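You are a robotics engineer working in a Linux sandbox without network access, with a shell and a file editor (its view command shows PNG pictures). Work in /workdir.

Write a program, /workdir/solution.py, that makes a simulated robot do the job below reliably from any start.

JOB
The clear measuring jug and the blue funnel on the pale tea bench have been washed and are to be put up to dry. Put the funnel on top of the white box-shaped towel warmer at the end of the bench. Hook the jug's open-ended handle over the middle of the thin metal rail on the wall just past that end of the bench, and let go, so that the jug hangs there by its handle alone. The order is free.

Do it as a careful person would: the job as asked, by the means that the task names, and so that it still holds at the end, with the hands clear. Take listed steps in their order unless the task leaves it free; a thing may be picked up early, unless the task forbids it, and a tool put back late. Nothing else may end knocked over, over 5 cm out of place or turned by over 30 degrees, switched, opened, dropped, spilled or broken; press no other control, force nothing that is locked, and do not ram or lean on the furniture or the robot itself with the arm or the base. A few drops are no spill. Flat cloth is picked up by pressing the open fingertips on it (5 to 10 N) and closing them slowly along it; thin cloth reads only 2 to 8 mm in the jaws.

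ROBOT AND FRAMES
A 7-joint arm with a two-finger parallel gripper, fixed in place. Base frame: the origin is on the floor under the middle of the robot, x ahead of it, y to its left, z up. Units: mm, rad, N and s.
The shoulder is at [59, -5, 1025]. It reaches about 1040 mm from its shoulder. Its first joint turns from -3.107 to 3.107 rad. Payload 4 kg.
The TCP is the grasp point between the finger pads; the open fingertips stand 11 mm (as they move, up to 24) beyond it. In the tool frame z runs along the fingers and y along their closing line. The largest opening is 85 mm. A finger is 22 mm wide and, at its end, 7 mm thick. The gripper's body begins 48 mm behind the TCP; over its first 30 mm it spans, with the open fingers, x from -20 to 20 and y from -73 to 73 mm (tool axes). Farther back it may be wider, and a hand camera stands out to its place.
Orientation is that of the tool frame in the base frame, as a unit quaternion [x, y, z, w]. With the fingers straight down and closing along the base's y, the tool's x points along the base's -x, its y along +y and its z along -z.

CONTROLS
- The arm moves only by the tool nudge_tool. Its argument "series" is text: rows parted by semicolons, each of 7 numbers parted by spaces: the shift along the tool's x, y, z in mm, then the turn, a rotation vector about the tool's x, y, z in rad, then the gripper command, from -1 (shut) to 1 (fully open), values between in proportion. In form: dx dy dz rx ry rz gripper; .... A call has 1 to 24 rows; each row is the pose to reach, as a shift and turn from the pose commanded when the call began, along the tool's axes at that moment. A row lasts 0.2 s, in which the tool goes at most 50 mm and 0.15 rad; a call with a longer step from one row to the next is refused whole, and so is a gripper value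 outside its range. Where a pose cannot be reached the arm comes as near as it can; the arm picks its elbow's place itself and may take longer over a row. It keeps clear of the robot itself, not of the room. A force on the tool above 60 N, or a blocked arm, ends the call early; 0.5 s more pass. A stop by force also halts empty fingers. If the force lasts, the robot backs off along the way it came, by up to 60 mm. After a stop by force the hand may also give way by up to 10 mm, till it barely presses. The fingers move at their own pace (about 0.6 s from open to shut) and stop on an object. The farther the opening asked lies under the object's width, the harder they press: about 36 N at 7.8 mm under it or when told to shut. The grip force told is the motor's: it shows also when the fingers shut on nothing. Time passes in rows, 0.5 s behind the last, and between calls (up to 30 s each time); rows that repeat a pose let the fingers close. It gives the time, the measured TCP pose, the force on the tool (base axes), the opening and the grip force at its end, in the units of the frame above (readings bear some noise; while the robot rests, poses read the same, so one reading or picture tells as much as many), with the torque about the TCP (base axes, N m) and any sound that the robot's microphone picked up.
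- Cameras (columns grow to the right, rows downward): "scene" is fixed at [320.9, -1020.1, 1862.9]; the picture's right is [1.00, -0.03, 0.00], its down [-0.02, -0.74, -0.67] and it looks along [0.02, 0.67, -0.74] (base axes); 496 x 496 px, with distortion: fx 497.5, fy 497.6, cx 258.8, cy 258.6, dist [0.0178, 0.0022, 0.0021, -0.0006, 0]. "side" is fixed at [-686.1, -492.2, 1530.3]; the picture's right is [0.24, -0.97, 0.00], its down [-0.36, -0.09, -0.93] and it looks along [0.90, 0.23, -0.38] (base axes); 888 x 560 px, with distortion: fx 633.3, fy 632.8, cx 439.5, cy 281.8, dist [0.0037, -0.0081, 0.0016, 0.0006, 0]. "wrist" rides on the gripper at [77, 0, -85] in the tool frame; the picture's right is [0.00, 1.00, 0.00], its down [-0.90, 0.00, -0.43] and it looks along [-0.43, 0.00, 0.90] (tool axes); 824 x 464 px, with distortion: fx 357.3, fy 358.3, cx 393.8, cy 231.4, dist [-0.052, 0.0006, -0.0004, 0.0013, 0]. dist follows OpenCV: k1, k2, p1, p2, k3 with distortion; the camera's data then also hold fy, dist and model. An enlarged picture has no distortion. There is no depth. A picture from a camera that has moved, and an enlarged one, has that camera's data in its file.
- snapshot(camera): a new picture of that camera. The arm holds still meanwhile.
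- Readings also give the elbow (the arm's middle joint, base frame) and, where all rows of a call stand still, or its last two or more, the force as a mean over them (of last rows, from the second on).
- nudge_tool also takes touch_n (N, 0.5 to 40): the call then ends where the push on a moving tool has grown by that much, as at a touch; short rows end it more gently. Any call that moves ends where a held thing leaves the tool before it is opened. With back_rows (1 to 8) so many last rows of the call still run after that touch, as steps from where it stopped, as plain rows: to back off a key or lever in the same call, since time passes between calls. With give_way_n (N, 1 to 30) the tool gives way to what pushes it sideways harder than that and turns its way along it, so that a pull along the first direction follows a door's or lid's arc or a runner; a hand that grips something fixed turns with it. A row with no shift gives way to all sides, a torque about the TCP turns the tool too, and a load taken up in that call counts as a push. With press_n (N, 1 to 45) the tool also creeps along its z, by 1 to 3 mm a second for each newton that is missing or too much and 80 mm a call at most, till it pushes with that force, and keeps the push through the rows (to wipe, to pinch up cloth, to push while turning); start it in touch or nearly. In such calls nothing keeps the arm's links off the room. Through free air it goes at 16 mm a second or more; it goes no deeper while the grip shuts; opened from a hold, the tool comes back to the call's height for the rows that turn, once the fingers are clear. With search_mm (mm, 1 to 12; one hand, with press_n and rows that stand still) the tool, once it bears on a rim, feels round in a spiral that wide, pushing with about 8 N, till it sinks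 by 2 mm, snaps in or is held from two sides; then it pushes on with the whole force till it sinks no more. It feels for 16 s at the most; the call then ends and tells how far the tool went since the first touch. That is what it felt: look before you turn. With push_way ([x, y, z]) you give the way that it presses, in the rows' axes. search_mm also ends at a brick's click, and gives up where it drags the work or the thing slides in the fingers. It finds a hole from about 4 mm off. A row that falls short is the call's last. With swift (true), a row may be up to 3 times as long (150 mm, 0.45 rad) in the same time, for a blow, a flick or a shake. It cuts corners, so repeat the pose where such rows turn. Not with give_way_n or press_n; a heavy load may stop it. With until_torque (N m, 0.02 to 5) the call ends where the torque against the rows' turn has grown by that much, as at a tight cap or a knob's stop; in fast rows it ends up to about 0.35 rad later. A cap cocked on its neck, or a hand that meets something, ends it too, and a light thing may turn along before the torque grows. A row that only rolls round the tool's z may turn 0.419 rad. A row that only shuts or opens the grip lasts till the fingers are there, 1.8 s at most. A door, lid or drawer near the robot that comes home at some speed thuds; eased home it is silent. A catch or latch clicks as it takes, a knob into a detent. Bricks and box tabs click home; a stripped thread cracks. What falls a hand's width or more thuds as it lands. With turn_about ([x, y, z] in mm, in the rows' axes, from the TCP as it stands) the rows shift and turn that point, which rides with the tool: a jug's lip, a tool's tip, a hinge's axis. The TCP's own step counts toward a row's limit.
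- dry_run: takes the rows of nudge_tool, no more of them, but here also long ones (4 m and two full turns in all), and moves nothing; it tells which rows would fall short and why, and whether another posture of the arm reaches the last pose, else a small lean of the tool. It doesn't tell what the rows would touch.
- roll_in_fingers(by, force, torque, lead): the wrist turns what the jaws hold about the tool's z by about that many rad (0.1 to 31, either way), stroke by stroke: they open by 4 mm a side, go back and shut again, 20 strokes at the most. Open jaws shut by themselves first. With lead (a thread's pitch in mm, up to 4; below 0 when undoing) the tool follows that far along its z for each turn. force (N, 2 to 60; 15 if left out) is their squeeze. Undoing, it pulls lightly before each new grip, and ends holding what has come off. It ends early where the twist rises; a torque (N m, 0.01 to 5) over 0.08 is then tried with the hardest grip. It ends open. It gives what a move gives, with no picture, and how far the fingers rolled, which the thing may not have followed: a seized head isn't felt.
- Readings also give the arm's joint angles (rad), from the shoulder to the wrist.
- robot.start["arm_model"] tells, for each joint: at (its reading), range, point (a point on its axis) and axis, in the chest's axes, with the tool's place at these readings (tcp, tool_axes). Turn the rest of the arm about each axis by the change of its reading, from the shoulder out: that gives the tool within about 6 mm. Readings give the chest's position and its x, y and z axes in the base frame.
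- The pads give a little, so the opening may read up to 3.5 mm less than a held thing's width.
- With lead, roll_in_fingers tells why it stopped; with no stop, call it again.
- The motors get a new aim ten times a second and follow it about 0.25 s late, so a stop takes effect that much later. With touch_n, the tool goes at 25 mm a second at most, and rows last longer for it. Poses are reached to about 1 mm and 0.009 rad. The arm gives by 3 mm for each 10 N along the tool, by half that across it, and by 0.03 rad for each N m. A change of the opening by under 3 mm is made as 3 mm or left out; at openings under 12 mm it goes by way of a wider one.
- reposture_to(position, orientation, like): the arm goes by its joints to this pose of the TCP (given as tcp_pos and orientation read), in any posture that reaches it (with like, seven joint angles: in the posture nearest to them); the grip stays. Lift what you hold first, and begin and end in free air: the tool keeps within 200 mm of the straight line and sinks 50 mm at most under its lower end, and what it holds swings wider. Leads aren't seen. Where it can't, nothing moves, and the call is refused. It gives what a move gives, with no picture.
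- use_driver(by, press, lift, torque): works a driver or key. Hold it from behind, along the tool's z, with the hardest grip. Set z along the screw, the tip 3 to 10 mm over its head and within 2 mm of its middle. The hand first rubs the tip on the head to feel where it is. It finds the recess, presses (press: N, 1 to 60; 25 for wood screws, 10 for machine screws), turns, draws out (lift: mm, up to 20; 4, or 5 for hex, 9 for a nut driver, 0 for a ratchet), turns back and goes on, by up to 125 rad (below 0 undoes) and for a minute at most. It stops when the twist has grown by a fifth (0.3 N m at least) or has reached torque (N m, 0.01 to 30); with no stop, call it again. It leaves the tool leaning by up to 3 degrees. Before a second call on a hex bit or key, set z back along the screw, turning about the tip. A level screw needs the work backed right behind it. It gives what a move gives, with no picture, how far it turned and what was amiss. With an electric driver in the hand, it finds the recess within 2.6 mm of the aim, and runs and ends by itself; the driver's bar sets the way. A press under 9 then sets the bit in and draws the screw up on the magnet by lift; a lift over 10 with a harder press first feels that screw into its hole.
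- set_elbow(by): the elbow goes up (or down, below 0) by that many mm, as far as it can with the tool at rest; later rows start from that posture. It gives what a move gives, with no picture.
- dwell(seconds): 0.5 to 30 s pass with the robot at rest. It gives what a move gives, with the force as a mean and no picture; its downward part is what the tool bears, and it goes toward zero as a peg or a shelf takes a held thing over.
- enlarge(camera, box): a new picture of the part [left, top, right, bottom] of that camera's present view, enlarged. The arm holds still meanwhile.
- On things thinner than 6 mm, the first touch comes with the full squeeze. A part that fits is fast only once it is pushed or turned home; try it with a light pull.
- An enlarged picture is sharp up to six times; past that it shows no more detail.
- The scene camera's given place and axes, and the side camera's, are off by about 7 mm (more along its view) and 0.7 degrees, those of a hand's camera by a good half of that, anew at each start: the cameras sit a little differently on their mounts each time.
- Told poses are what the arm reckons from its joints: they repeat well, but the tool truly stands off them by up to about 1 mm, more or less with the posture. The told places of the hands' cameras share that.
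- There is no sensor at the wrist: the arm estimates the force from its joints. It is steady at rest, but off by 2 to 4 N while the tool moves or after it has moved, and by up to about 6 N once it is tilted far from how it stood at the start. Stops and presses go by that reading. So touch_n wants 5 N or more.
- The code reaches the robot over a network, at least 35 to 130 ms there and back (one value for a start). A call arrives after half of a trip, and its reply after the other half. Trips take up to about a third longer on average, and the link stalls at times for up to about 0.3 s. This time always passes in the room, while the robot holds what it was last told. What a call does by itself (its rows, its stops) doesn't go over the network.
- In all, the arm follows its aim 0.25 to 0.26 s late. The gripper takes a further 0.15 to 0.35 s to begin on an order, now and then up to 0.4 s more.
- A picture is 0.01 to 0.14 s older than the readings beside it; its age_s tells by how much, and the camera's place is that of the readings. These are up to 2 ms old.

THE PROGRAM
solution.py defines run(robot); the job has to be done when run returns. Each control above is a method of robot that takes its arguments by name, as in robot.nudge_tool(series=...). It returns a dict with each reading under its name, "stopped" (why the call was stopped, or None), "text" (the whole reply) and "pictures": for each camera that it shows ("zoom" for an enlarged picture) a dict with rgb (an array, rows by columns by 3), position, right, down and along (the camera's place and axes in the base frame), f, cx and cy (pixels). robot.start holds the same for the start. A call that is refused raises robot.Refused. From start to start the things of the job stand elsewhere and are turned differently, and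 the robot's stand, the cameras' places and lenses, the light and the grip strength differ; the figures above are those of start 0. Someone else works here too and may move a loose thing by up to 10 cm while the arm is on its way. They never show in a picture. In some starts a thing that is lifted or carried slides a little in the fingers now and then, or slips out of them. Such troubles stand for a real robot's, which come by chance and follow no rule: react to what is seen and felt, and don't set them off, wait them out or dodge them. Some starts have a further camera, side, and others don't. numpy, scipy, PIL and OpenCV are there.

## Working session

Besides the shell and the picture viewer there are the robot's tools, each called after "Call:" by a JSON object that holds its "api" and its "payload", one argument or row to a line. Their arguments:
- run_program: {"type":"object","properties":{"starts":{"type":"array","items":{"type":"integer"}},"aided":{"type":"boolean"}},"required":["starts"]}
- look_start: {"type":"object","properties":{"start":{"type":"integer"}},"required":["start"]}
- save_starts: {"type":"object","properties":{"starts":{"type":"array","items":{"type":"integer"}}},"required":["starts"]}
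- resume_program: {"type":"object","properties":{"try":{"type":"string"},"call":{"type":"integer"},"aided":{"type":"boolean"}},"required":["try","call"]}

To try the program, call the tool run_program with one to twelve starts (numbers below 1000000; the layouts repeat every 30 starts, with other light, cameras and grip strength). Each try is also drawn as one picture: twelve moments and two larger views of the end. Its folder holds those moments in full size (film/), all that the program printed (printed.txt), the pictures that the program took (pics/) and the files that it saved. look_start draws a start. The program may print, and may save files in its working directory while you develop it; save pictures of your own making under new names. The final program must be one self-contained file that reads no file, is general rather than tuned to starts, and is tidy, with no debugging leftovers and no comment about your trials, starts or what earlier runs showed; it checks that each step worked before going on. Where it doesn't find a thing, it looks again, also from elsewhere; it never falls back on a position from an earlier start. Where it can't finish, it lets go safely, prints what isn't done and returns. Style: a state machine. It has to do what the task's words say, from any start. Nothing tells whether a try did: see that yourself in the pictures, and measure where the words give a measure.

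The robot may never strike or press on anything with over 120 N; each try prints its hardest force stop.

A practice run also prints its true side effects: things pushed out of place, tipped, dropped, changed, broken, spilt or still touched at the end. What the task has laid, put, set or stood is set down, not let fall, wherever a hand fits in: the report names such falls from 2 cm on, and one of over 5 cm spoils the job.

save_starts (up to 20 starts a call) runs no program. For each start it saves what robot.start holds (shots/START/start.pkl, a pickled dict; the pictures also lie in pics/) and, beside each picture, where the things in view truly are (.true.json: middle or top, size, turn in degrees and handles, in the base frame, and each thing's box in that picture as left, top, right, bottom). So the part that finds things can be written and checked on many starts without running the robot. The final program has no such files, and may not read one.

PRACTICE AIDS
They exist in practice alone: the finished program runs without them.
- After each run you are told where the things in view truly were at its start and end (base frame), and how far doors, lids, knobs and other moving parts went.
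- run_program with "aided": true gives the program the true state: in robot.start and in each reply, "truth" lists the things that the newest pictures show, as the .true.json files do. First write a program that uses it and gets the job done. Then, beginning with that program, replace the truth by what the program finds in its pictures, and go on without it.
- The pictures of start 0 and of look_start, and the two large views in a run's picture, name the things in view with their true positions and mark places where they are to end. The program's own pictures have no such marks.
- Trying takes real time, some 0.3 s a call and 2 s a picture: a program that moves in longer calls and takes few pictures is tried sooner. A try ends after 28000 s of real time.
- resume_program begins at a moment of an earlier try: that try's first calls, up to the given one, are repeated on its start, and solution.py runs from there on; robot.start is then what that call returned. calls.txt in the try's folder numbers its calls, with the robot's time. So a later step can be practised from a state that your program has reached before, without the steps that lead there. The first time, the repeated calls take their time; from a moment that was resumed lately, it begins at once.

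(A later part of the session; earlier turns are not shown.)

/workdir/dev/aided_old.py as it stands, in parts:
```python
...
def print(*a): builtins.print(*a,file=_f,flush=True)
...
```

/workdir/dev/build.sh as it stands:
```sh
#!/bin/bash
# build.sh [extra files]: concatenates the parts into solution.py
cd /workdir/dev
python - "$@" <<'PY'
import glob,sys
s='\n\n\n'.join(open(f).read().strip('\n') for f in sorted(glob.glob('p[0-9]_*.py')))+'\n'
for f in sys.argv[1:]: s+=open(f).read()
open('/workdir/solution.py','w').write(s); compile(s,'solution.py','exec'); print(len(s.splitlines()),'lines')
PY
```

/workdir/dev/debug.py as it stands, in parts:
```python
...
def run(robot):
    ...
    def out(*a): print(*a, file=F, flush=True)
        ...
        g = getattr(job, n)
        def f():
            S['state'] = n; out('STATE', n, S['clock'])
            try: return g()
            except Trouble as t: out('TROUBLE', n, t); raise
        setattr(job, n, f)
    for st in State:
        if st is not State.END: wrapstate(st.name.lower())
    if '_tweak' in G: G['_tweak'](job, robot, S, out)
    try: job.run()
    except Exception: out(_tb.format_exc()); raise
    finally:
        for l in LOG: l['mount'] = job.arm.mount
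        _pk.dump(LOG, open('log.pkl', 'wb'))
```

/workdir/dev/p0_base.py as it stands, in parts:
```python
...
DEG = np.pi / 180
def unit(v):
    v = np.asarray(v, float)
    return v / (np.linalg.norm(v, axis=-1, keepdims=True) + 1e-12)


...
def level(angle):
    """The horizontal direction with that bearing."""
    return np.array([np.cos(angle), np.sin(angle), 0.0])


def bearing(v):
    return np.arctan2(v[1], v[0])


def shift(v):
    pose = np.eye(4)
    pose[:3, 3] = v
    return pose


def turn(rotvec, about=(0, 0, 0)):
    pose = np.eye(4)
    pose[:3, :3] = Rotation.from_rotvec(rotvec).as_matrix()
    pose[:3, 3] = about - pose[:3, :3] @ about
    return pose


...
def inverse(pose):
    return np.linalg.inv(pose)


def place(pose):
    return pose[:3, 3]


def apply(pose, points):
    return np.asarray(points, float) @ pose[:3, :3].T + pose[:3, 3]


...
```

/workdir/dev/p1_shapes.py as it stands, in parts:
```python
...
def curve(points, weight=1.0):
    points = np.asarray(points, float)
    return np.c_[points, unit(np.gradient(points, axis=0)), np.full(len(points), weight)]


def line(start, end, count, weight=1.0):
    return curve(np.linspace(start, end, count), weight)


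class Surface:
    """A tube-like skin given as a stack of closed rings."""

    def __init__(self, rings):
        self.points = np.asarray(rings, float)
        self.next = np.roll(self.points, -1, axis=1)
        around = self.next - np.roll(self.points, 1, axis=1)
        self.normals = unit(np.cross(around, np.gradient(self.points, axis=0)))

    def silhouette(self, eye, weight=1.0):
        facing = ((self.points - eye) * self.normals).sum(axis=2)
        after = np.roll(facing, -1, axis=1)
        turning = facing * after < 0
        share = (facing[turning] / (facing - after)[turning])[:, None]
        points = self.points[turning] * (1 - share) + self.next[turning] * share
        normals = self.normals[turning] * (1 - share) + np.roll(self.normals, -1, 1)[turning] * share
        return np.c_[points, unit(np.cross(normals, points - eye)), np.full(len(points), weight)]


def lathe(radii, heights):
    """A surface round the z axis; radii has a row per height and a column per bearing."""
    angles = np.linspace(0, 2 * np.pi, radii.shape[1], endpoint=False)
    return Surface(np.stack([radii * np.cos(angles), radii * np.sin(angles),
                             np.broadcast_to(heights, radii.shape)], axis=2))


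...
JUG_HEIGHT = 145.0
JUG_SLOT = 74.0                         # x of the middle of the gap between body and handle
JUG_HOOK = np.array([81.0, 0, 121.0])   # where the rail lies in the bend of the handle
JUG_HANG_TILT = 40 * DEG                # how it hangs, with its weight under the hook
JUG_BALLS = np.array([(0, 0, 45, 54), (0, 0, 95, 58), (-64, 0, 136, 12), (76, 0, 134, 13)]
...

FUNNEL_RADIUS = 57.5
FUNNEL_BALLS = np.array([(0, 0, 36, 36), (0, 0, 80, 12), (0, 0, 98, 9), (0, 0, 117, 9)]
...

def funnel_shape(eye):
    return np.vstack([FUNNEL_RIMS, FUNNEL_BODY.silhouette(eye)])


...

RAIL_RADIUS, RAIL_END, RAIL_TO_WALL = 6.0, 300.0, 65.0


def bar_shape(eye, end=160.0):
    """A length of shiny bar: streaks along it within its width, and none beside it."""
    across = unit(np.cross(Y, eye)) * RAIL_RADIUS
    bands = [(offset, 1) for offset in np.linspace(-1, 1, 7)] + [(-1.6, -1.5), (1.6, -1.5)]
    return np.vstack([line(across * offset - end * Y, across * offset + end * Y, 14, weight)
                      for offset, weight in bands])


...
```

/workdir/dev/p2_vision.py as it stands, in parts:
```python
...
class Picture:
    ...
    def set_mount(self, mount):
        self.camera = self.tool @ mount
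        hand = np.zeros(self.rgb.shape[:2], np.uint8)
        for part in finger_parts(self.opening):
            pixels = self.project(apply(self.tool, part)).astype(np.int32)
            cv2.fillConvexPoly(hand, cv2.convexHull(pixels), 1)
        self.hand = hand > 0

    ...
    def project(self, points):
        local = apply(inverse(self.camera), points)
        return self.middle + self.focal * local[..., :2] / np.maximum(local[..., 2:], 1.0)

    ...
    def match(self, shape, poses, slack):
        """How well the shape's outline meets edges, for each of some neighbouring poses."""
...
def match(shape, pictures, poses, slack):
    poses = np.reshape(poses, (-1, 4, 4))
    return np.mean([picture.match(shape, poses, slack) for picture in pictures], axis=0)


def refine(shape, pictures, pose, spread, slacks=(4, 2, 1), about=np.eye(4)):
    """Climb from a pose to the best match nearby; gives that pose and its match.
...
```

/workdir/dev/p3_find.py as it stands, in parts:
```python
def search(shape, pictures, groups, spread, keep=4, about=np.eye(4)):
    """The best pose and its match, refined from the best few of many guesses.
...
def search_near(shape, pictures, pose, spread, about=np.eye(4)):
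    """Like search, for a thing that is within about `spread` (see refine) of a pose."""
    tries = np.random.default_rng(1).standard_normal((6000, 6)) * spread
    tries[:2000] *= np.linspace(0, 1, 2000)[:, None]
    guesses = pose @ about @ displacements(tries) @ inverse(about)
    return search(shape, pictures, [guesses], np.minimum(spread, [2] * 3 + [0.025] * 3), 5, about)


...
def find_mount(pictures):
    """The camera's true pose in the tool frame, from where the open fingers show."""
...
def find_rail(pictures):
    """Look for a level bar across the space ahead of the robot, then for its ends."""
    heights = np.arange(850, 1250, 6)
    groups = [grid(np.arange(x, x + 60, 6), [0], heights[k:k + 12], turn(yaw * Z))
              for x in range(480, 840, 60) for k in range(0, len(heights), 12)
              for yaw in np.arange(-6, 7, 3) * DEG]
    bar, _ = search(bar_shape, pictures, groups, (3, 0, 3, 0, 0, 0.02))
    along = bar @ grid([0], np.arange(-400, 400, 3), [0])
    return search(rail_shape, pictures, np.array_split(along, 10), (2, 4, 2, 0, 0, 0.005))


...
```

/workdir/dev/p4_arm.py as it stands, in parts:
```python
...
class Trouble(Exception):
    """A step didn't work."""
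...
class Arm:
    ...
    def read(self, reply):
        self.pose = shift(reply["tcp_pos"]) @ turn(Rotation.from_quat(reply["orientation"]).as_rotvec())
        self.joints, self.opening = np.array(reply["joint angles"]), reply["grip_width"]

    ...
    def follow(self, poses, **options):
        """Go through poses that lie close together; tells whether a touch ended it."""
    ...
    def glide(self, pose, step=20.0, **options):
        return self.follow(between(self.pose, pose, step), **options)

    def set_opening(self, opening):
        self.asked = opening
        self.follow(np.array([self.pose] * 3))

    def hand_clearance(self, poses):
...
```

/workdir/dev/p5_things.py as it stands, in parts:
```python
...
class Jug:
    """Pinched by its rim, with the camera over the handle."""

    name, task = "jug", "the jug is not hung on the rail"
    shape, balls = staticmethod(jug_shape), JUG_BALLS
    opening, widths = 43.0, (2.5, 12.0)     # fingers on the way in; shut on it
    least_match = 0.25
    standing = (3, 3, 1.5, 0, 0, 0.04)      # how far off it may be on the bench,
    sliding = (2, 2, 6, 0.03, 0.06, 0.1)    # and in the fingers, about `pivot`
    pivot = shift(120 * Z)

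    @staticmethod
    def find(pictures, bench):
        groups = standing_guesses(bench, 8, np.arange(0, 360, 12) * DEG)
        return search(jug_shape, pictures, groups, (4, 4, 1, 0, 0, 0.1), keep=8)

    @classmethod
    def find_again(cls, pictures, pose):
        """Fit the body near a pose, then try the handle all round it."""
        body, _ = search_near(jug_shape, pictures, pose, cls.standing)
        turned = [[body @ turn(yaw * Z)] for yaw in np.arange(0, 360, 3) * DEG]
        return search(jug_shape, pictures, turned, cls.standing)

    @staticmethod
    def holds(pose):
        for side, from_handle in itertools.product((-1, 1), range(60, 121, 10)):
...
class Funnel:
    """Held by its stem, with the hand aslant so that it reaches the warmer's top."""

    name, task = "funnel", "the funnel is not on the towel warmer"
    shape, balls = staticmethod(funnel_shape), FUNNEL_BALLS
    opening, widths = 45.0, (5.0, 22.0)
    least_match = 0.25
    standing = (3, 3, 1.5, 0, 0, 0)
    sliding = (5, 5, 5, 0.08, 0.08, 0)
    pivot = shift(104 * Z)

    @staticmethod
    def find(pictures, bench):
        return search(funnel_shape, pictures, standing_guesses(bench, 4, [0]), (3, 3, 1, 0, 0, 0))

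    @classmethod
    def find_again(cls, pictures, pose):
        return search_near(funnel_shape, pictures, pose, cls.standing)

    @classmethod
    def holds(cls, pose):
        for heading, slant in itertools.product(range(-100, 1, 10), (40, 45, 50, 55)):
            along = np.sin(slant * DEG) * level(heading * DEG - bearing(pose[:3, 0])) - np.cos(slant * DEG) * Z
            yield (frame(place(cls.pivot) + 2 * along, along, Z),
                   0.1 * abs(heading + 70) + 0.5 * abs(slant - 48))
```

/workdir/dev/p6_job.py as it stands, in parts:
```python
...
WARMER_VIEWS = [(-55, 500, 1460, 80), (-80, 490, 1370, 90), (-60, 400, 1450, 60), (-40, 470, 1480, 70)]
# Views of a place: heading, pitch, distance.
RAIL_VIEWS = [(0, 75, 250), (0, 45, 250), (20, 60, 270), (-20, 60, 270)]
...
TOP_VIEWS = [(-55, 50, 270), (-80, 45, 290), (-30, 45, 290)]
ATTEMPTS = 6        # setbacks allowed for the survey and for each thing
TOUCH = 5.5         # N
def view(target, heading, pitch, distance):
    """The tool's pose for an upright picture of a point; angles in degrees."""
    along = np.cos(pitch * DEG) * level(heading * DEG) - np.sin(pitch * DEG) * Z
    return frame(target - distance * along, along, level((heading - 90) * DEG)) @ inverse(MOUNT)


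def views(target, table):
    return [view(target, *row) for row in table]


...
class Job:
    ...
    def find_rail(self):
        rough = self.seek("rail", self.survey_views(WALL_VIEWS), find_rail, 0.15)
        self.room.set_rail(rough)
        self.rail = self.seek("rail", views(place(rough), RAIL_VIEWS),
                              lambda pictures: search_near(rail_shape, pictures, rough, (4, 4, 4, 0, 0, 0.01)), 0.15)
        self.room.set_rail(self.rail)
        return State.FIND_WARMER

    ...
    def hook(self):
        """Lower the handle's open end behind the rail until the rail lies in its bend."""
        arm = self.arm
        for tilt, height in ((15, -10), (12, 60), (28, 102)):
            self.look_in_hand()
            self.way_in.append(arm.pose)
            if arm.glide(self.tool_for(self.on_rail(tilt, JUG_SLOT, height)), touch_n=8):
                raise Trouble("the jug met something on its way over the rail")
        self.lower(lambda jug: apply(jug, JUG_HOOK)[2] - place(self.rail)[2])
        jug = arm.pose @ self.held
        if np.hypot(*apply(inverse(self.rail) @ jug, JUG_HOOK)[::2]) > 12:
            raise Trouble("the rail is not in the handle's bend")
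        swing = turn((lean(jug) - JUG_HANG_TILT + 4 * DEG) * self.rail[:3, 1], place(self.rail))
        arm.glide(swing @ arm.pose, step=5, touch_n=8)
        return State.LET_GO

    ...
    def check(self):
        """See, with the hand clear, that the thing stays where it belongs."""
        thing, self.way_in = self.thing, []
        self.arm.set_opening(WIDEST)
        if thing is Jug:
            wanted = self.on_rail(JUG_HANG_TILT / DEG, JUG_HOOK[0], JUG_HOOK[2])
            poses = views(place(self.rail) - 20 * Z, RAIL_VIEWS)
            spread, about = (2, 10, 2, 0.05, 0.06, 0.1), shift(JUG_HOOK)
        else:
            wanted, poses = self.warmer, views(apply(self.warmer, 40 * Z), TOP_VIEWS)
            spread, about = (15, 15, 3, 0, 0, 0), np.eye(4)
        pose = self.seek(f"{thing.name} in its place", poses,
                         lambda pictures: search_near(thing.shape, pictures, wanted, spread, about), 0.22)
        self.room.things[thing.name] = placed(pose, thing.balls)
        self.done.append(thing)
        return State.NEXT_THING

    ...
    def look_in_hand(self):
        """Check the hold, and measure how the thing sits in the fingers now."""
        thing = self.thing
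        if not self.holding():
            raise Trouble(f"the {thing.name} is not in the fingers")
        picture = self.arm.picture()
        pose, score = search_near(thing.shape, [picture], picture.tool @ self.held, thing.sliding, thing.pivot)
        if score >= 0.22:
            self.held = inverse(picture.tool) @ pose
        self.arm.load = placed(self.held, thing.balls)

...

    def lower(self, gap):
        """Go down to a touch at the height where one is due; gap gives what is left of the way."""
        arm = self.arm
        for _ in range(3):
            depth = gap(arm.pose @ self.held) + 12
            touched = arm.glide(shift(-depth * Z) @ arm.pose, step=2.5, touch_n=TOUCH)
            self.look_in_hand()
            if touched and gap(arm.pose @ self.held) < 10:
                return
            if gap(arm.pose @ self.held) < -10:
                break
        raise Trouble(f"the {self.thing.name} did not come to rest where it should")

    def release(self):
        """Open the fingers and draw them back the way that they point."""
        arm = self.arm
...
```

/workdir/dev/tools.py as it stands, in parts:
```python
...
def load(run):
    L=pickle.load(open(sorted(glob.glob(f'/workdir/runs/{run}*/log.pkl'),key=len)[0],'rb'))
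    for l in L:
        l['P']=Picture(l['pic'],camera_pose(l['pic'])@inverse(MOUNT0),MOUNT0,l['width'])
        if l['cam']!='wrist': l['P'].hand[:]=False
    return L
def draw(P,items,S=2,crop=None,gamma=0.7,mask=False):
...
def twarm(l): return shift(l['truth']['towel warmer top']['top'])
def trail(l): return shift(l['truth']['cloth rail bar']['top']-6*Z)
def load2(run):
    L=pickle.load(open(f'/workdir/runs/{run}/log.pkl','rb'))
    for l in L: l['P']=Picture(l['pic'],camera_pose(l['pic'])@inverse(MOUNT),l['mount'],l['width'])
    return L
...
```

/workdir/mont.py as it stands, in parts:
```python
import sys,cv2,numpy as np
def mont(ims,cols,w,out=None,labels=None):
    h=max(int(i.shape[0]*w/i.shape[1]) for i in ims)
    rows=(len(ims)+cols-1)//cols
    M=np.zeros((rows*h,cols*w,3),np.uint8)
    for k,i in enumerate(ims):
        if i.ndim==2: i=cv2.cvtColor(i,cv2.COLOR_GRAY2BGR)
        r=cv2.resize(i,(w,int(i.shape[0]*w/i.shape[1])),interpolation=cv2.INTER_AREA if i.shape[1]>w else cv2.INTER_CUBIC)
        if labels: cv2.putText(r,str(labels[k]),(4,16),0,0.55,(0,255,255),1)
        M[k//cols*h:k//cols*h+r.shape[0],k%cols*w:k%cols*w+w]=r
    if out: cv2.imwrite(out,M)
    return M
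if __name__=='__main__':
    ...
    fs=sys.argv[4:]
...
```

View /workdir/pics/m1.png

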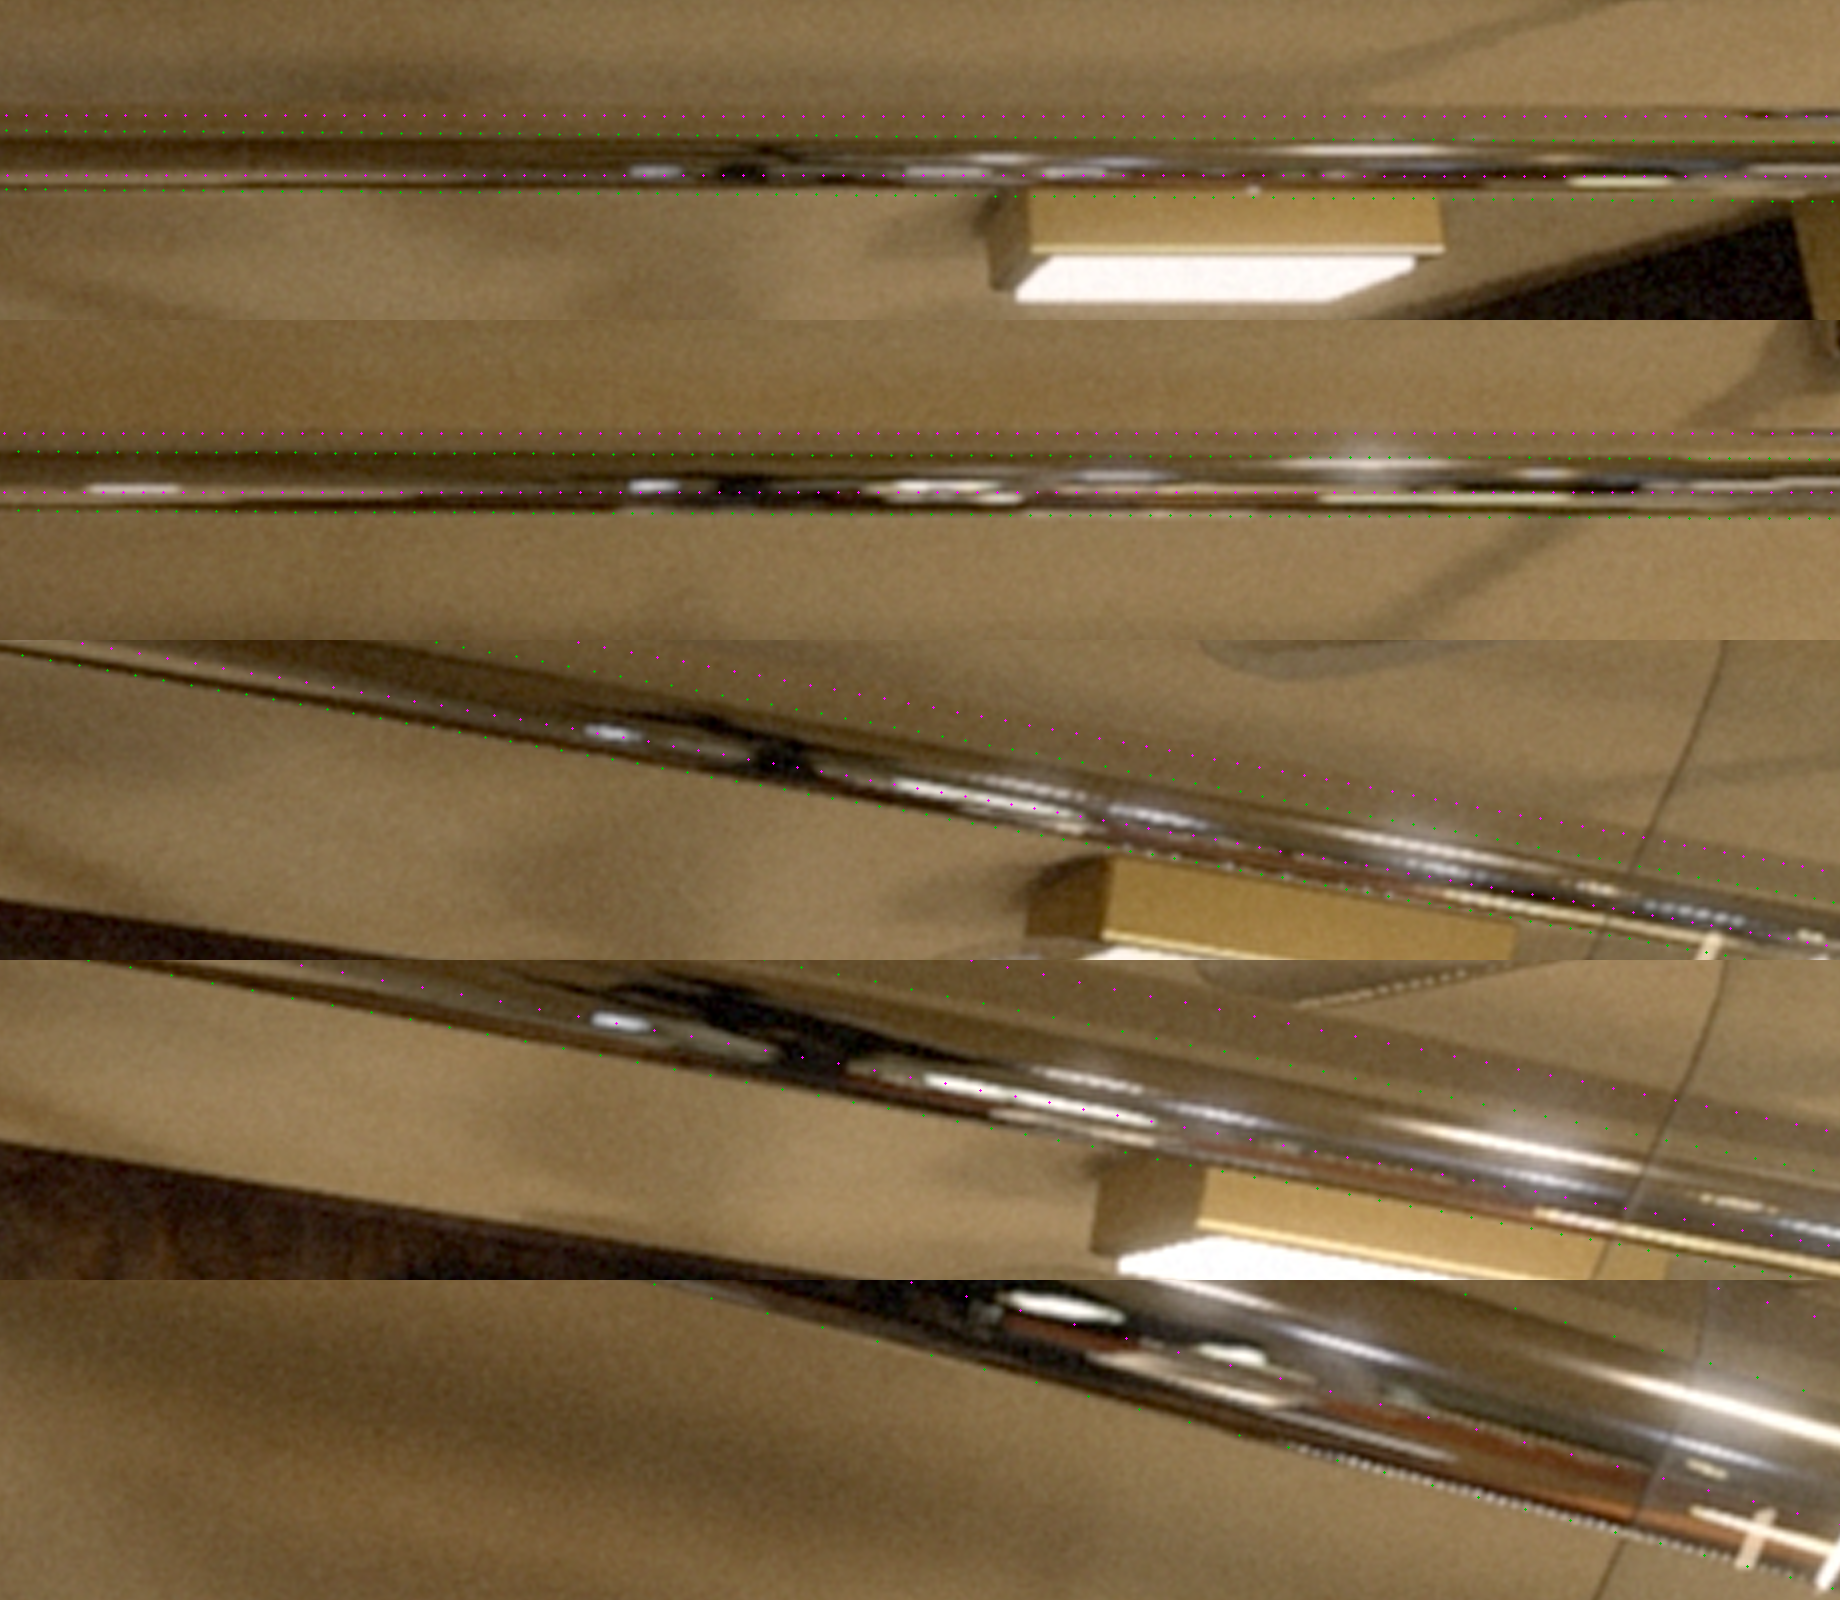

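```bash
cd /workdir/dev; cat > ed.py <<'EOF'
def sub(f,*pairs):
    p='/workdir/dev/'+f; s=open(p).read()
    for a,b in zip(pairs[::2],pairs[1::2]):
        if isinstance(a,tuple):
            i=s.index(a[0]); j=s.index(a[1],i) if a[1] else len(s); s=s[:i]+b+s[j:]
        else:
            assert s.count(a)==1,(s.count(a),a); s=s.replace(a,b)
    open(p,'w').write(s)
EOF
python - <<'EOF'
from ed import sub
sub('p1_shapes.py',
('FUNNEL_RADIUS = 57.5','def funnel_shape'),'''FUNNEL_BALLS = np.array([(0, 0, 32, 32), (0, 0, 68, 12), (0, 0, 85, 10), (0, 0, 101, 10), (0, 0, 117, 10)]
                        + [(*(50 * level(a))[:2], 10, 12) for a in np.arange(12) * np.pi / 6])


def funnel_body():
    z = np.linspace(5, 125, 20)[:, None]
    return lathe(np.repeat(np.interp(z, (3, 71, 125), (57.5, 8.4, 5.8)), 32, axis=1), z)


FUNNEL_BODY = funnel_body()
FUNNEL_RIMS = np.vstack([ring(57.5, 3, 40), ring(4.3, 125, 10)])


''',
'class Surface:','''def ring(radius, height, count):
    return curve([radius * level(2 * np.pi * k / count) + height * Z for k in range(count)])


class Surface:''',
'JUG_SLOT = 74.0 ','JUG_SLOT = 73.0 ','[81.0, 0, 121.0]','[81.0, 0, 118.0]','JUG_HANG_TILT = 40 * DEG                # how it hangs, with its weight under the hook','JUG_HANG_TILT = 38                      # degrees by which it leans when it hangs',
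'= 6.0, 300.0, 65.0','= 9.0, 300.0, 65.0')
sub('tools.py',"['top']-6*Z","['top']-9*Z")
sub('debug.py',"+ 6 * Z","+ 9 * Z")
EOF
cat > t9.py <<'EOF'
from tools import *
import tools
D=[]
for r in ['006']+['008_start%d'%s for s in(1,2,3,5,6,9,10,14)]:
    L=load(r); m=find_mount([l['P'] for l in L[:4]])
    for l in L: l['P'].set_mount(m)
    D.append(([l['P'] for l in L[:2]],[l['P'] for l in L if l['tag'] in('hung','rel2')],trail(L[0])))
L=load2('010_start0'); D.append(([l['P'] for l in L[:2]],[l['P'] for l in L[2:4]],trail(L[0])))
for bands in ([(o,1) for o in np.linspace(-1,1,7)]+[(-1.5,-1.5),(1.5,-1.5)],
              [(-1,3),(1,3),(0.65,1),(0.3,1),(0,1),(-1.5,-1.5),(1.5,-1.5)],
              [(-1,3),(1,3),(-0.65,1),(-0.3,1),(0,1),(-1.5,-1.5),(1.5,-1.5)],
              [(-1,3),(1,3),(-0.65,1),(-0.3,1),(0,1),(-1.4,-2.5),(1.4,-1)]):
    def bar_shape(eye,end=160.):
        across = unit(np.cross(Y, eye)) * RAIL_RADIUS
        return np.vstack([line(across * offset - end * Y, across * offset + end * Y, 14, weight) for offset, weight in bands])
    tools.bar_shape=bar_shape; print(bands)
    for far,near,T in D:
        R,s=find_rail(far); R2,s2=search_near(rail_shape,near,R,(4,4,4,0,0,.01))
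        print('  %.2f'%s,place(inverse(T)@R).round(1),'%.2f'%s2,place(inverse(T)@R2).round(1))
EOF
python t9.py
```

```text
[(np.float64(-1.0), 1), (np.float64(-0.6666666666666667), 1), (np.float64(-0.33333333333333337), 1), (np.float64(0.0), 1), (np.float64(0.33333333333333326), 1), (np.float64(0.6666666666666665), 1), (np.float64(1.0), 1), (-1.5, -1.5), (1.5, -1.5)]
  0.27 [ 2.8 -5.3 -0.8] 0.19 [ 1.5 -3.4 -0.3]
  0.24 [ 1.7 -7.7 -1.8] 0.22 [ 0.5  3.  -0.8]
  0.26 [ 2.3 -6.8 -1. ] 0.23 [-1.8 -0.8  4.6]
  0.26 [ 3.7 -7.7 -2.2] 0.23 [1.3 2.7 1.2]
  0.28 [ 3.6 -8.6 -1.5] 0.25 [-2.2  2.9  7.3]
  0.28 [-3.2  0.6  4.9] 0.24 [-3.   3.2  6. ]
  0.28 [ 2.7 -5.6 -0.7] 0.24 [ 1.8 -3.7  0.4]
  0.27 [-0.3 -5.8  3.6] 0.23 [-1.8 -4.5  6.1]
  0.27 [ 1.8 -4.8 -0.7] 0.24 [-2.   0.9  4.3]
  0.24 [ 1.4 -5.7 -2.6] 0.28 [-1.8  3.5  2.9]
[(-1, 3), (1, 3), (0.65, 1), (0.3, 1), (0, 1), (-1.5, -1.5), (1.5, -1.5)]
  0.28 [ 2.4 13.9  1.4] 0.28 [ 2.4 27.3 -6.6]
  0.26 [ 0.4 -4.6  2.1] 0.27 [  0.1 -10.2   0.4]
  0.30 [ 2.6 -4.4  1.6] 0.30 [ 1.3 -5.4  1. ]
  0.28 [ 2.8 -4.3  1.8] 0.28 [1.1 2.2 1.4]
  0.33 [ 2.9 -6.2  1.4] 0.33 [ 0.5 -3.   3.9]
  0.29 [-2.5  0.5  4.6] 0.30 [-0.2  4.6  2. ]
  0.31 [ 3.1 -4.6  0.3] 0.30 [ 1.6 -3.1  1. ]
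  0.28 [ 1.5 -5.6  2.3] 0.26 [ 2.7  0.8 -0.2]
  0.29 [ 1.8 -4.9 -0.3] 0.29 [ 0.8 -2.3  1.6]
  0.26 [ 4.  -5.1 -2.7] 0.31 [-0.   3.9  2.3]
[(-1, 3), (1, 3), (-0.65, 1), (-0.3, 1), (0, 1), (-1.5, -1.5), (1.5, -1.5)]
  0.30 [ 2.5 -4.4  1.1] 0.28 [ 2.   2.7 -4.7]
  0.27 [ 1.2 -6.8 -0.1] 0.28 [  0.2 -10.    0.2]
  0.30 [ 1.7 -5.4  1.1] 0.30 [ 1.3 -5.4  0.9]
  0.27 [  8.9  23.3 -11.3] 0.25 [ 1.5 22.8  0.5]
  0.33 [ 3.  -6.4  1.3] 0.33 [ 0.6 -3.3  3.5]
  0.30 [0.1 6.6 1.3] 0.31 [-0.2  4.4  1.9]
  0.32 [ 3.7 -6.2 -1.7] 0.31 [ 1.3 -3.4  0.8]
  0.29 [ 1.5 -5.7  2.2] 0.28 [1.1 0.6 1.7]
  0.30 [ 1.6 -5.2  0.1] 0.30 [ 0.7 -2.3  1.7]
  0.28 [ 4.1 -5.2 -2.8] 0.31 [-0.5  3.6  1.9]
[(-1, 3), (1, 3), (-0.65, 1), (-0.3, 1), (0, 1), (-1.4, -2.5), (1.4, -1)]
  0.31 [ 1.  -3.6  2.4] 0.30 [ 2.4 -6.2 -7. ]
  0.27 [-0.2 -5.5  1. ] 0.29 [0.  1.1 0.7]
  0.30 [ 0.4 -4.2  2.7] 0.31 [ 1.  -8.3  1.2]
  0.26 [ 6.6 -9.8 -8.2] 0.28 [1.4 3.7 0.8]
  0.33 [ 2.9 -6.2  1.4] 0.32 [ 0.6 -2.4  3.6]
  0.30 [-1.   4.1  2.3] 0.30 [-0.7  4.6  2.6]
  0.32 [ 2.4 -5.6 -0.6] 0.31 [ 1.3 -3.2  1. ]
  0.30 [-0.  -5.2  3.2] 0.27 [1.1 0.2 1.5]
  0.30 [ 1.2 -5.1  0.3] 0.29 [0.4 2.1 2.1]
  0.27 [ 2.5 -4.3 -1. ] 0.31 [-0.5  3.5  2. ]
```

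```bash
cd /workdir/dev; cat > t9.py <<'EOF'
from tools import *
L=load2('010_start0'); R=trail(L[0]); ims=[]
for i in(0,1,2,3):
    P=L[i]['P']
    for y in(280,-280):
        u,v=P.project(apply(R,[30,y,0])).astype(int)
        ims.append(cv2.resize(draw(P,[(rail_shape,R)],4,crop=(max(0,u-65),max(0,v-65),u+65,v+65)),(500,500)))
mont(ims,4,500,'/workdir/pics/m1.png')
EOF
python t9.py
```

```text
(no output)
```

View /workdir/pics/m1.png

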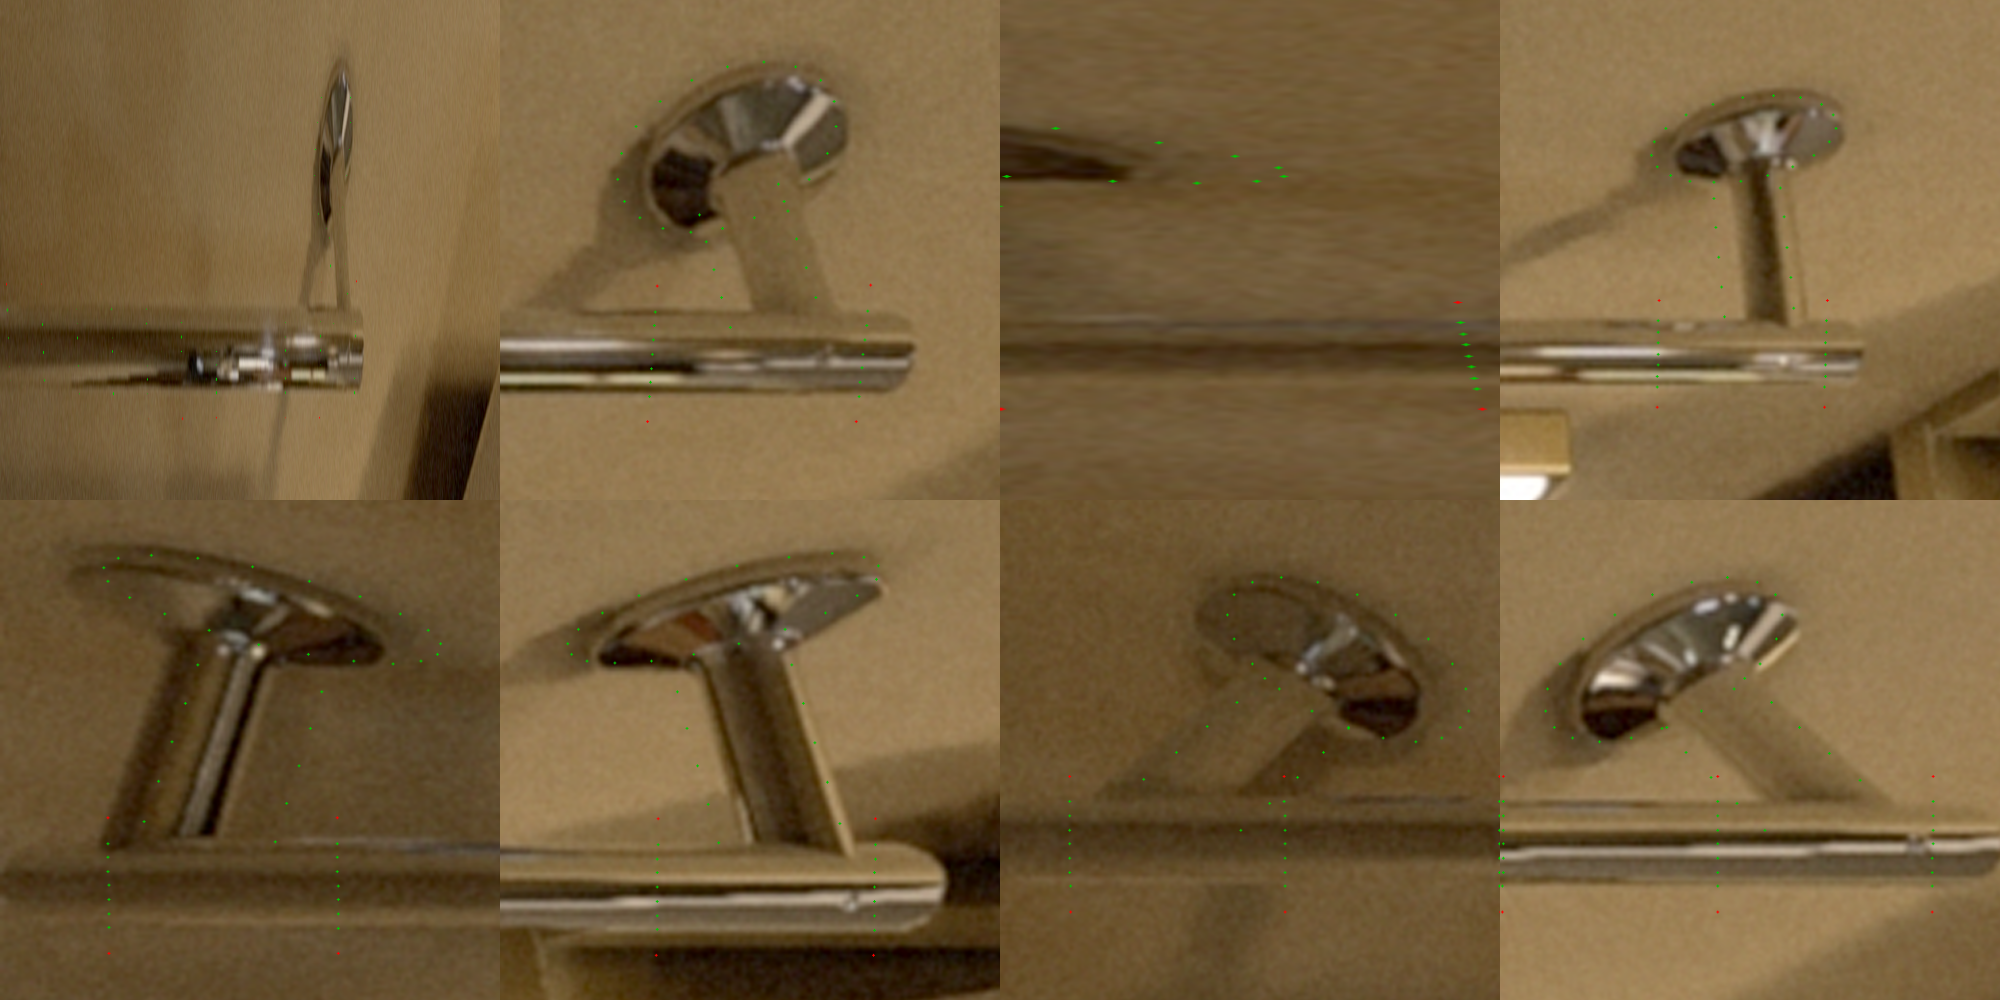

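```bash
cd /workdir/dev; cat > t9.py <<'EOF'
from tools import *
import tools
from scipy.optimize import differential_evolution
D=[]
for r in ['006']+['008_start%d'%s for s in(1,2,3,5,6,9,10,14)]:
    L=load(r); m=find_mount([l['P'] for l in L[:4]])
    for l in L: l['P'].set_mount(m)
    D.append(([l['P'] for l in L[:2]],[l['P'] for l in L if l['tag'] in('hung','rel2')],trail(L[0])))
L=load2('010_start0'); D.append(([l['P'] for l in L[:2]],[l['P'] for l in L[2:4]],trail(L[0])))
rg=np.array([(0,np.cos(a),np.sin(a)) for a in np.arange(24)*np.pi/12])
def sc(shape): return -np.mean([match(shape,[far[0],near[-1]],T,1)[0] for far,near,T in D])
def plates(v): 
    o=np.vstack([curve(s*v[0]*Y+v[1]*X+v[2]*rg) for s in(-1,1)]); return lambda eye:o
def posts(v):
    def f(eye):
        P=[]
        for post in(-v[0]*Y,v[0]*Y):
            across=unit(np.cross(X,eye-post))*v[1]
            P+=[line(post+14*X+a,post+48*X+a,6) for a in(across,-across)]
        return np.vstack(P)
    return f
for fn,b in((plates,[(280,295),(56,67),(19,27)]),(posts,[(280,295),(6,10)]),(plates,[(298,315),(0,0.01),(8,9)])):
    r=differential_evolution(lambda v:sc(fn(v)),b,maxiter=15,popsize=8,seed=0,polish=False); print(r.x,r.fun)
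EOF
python t9.py
```

```text
[287.62  63.27  22.43] -0.22565686274509805
[287.69   7.84] -0.24284477124183007
[301.24   0.     8.78] -0.15168218954248366
```

```bash
cd /workdir/dev; python - <<'EOF'
from ed import sub
sub('p1_shapes.py',('RAIL_RADIUS, RAIL_END',None),'''RAIL_RADIUS, RAIL_END, RAIL_TO_WALL = 9.0, 305.0, 65.0


def bar_shape(eye, end=160.0, weight=1.0):
    """A length of shiny bar: two edges, streaks on the side that mirrors the room, none beside it."""
    across = unit(np.cross(Y, eye)) * RAIL_RADIUS
    bands = {-1.45: -1.0, -1: 1.5, -0.65: 0.5, -0.3: 0.5, 0: 0.5, 1: 1.5, 1.45: -0.6}
    return np.vstack([line(across * offset - end * Y, across * offset + end * Y, 14, weight * share)
                      for offset, share in bands.items()])


def rail_shape(eye):
    """The whole bar, with its two posts and their round wall plates."""
    parts = [bar_shape(eye, RAIL_END - 5)]
    plate = apply(turn(np.pi / 2 * Y), ring(22.5, RAIL_TO_WALL - 2, 24)[:, :3])
    for post in (-287.5 * Y, 287.5 * Y):
        across = 8 * unit(np.cross(X, eye - post))
        parts += [curve(post + plate)]
        parts += [line(post + 14 * X + a, post + 48 * X + a, 8) for a in (across, -across)]
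    return np.vstack(parts)
''')
sub('p1_shapes.py',"end=160.0, weight=1.0)","end=160.0)","14, weight * share)\n                      for offset, share in","14, weight)\n                      for offset, weight in")
s=open('t9.py').read()
s=s[:s.index('rg=np')]+'''
for far,near,T in D:
    R,s=find_rail(far); R2,s2=search_near(rail_shape,near,R,(4,10,4,0,0,.01))
    print('  %.2f'%s,place(inverse(T)@R).round(1),'%.2f'%s2,place(inverse(T)@R2).round(1),'off by 60: %.2f'%refine(rail_shape,near,T@shift(60*Y),(2,4,2,0,0,.01))[1])
print('neg',find_rail([l['P'] for l in L[4:6]])[1])
'''
open('t9.py','w').write(s)
EOF
python t9.py
```

```text
  0.33 [1.7 2.9 1.9] 0.23 [  2.8 -19.6  -6.5] off by 60: 0.22
  0.29 [ 1.   0.3 -0.1] 0.27 [ 0.2 -1.6 -0.5] off by 60: 0.20
  0.34 [1.7 0.3 0.6] 0.30 [ 1.5 -0.6  0.1] off by 60: 0.21
  0.26 [ 5.9 -2.  -5.3] 0.28 [ 1.3 -0.1 -0. ] off by 60: 0.20
  0.33 [1.9 0.1 1.2] 0.31 [1.3 0.5 1.3] off by 60: 0.20
  0.33 [ 0.8  2.5 -0. ] 0.29 [-0.1  1.7  1. ] off by 60: 0.20
  0.33 [1.9 1.9 1.5] 0.30 [1.4 1.  0.1] off by 60: 0.20
  0.30 [1.1 0.4 2.5] 0.27 [ 1.2 -2.8  1. ] off by 60: 0.19
  0.31 [1.3 1.4 0.3] 0.29 [ 0.9  0.3 -0.1] off by 60: 0.20
  0.27 [ 2.3  2.4 -0.8] 0.34 [-0.2  2.2 -0.3] off by 60: 0.19
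neg 0.10220595067835112
```

```bash
cd /workdir/dev; python - <<'EOF'
from ed import sub
sub('p3_find.py',
'''    bar, _ = search(bar_shape, pictures, groups, (3, 0, 3, 0, 0, 0.02))
    along = bar''','''    return find_rail_again(pictures, search(bar_shape, pictures, groups, (3, 0, 3, 0, 0, 0.02))[0])


def find_rail_again(pictures, pose):
    """Fit the bar near a pose, then try the posts all along it."""
    bar, _ = search_near(bar_shape, pictures, pose, (4, 0, 4, 0, 0, 0.01))
    along = bar''',
'across the space ahead of the robot, then for its ends.','across the space ahead of the robot.')
sub('p5_things.py',
'43.0, (2.5, 12.0)','43.0, (1.0, 12.0)',
'''    sliding = (5, 5, 5, 0.08, 0.08, 0)
    pivot = shift(104 * Z)
''','',
'''    @classmethod
    def holds(cls, pose):''','''    @staticmethod
    def holds(pose):''',
'(40, 45, 50, 55)','(45, 50, 55, 60)','place(cls.pivot) + 2 * along','96 * Z - 9 * along','abs(slant - 48)','abs(slant - 58)')
sub('p4_arm.py','''        self.asked = opening
        self.follow(np.array([self.pose] * 3))
''','''        if opening != self.asked or self.opening < opening - 5:
            self.asked = opening
            self.follow(np.array([self.pose] * 3))
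''')
sub('p6_job.py',
('# Views of a place','ATTEMPTS'),'''# Views of a place: heading, counted from the place's bearing from the robot; pitch; distance.
RAIL_VIEWS = [(-10, 82, 260), (0, 58, 270), (-20, 70, 300), (10, 70, 250)]
BENCH_VIEWS = [(-15, 80, 520), (20, 68, 450), (0, 62, 480), (50, 70, 420), (-30, 75, 450)]
CLOSE_VIEWS = [(-15, 85, 300), (25, 68, 300), (0, 72, 300), (50, 70, 300), (-10, 58, 320), (10, 58, 320)]
TOP_VIEWS = [(0, 58, 270), (-12, 52, 300), (12, 52, 300)]
''',
'''    return [view(target, *row) for row in table]''','''    return [view(target, bearing(target) / DEG + aside, pitch, distance) for aside, pitch, distance in table]''',
'lambda pictures: search_near(rail_shape, pictures, rough, (4, 4, 4, 0, 0, 0.01)), 0.15)','lambda pictures: find_rail_again(pictures, rough), 0.2)',
'JUG_HANG_TILT + 4 * DEG)','(JUG_HANG_TILT - 4) * DEG)','JUG_HANG_TILT / DEG','JUG_HANG_TILT',
'(28, 102)','(28, 100)',
'''        picture = self.arm.picture()
        pose, score = search_near(thing.shape, [picture], picture.tool @ self.held, thing.sliding, thing.pivot)
        if score >= 0.22:
            self.held = inverse(picture.tool) @ pose
''','''        if thing is Jug:
            picture = self.arm.picture()
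            pose, score = search_near(thing.shape, [picture], picture.tool @ self.held, thing.sliding, thing.pivot)
            if score >= 0.22:
                self.held = inverse(picture.tool) @ pose
''',
('    def lower(self, gap):','        raise Trouble(f"the {self.thing.name} did not'),'''    def lower(self, gap):
        """Go down to a touch that comes where it is due, or twice at one height.

        gap gives, for a pose of the held thing, how far it still has to go.
        """
        arm = self.arm
        for _ in range(4):
            before = gap(arm.pose @ self.held)
            if not arm.glide(shift(-(before + 16) * Z) @ arm.pose, step=2, touch_n=TOUCH):
                break
            self.look_in_hand()
            left = gap(arm.pose @ self.held)
            if left < 8 or before - left < 3:
                return
''')
sub('debug.py',"    if '_tweak' in G","""    _lih = job.look_in_hand
    def lih():
        if job.thing is Funnel and 'truth' in robot.start:
            p = job.arm.picture(); T = S['truth']['funnel']
            out('  FUNNEL in tool', apply(inverse(p.tool), T['centre']), 'tilt', T['tilt'], 'w', job.arm.opening, T['foot_top_z'])
        _lih()
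    job.look_in_hand = lih
    if '_tweak' in G""")
EOF
./build.sh debug.py
cat > brief.sh <<'EOF'
#!/bin/bash
# brief.sh RUN pattern
for d in $(ls -dv /workdir/runs/$1_*); do echo "== $(basename $d)"; grep -E "${2:-TROUBLE|REFUSED|Error}" $d/dbg.txt | sed 's/_shape search\(_near\)\?//; s/  */ /g' | cut -c1-${3:-170}; done
EOF
chmod +x brief.sh
```

```text
1138 lines
```

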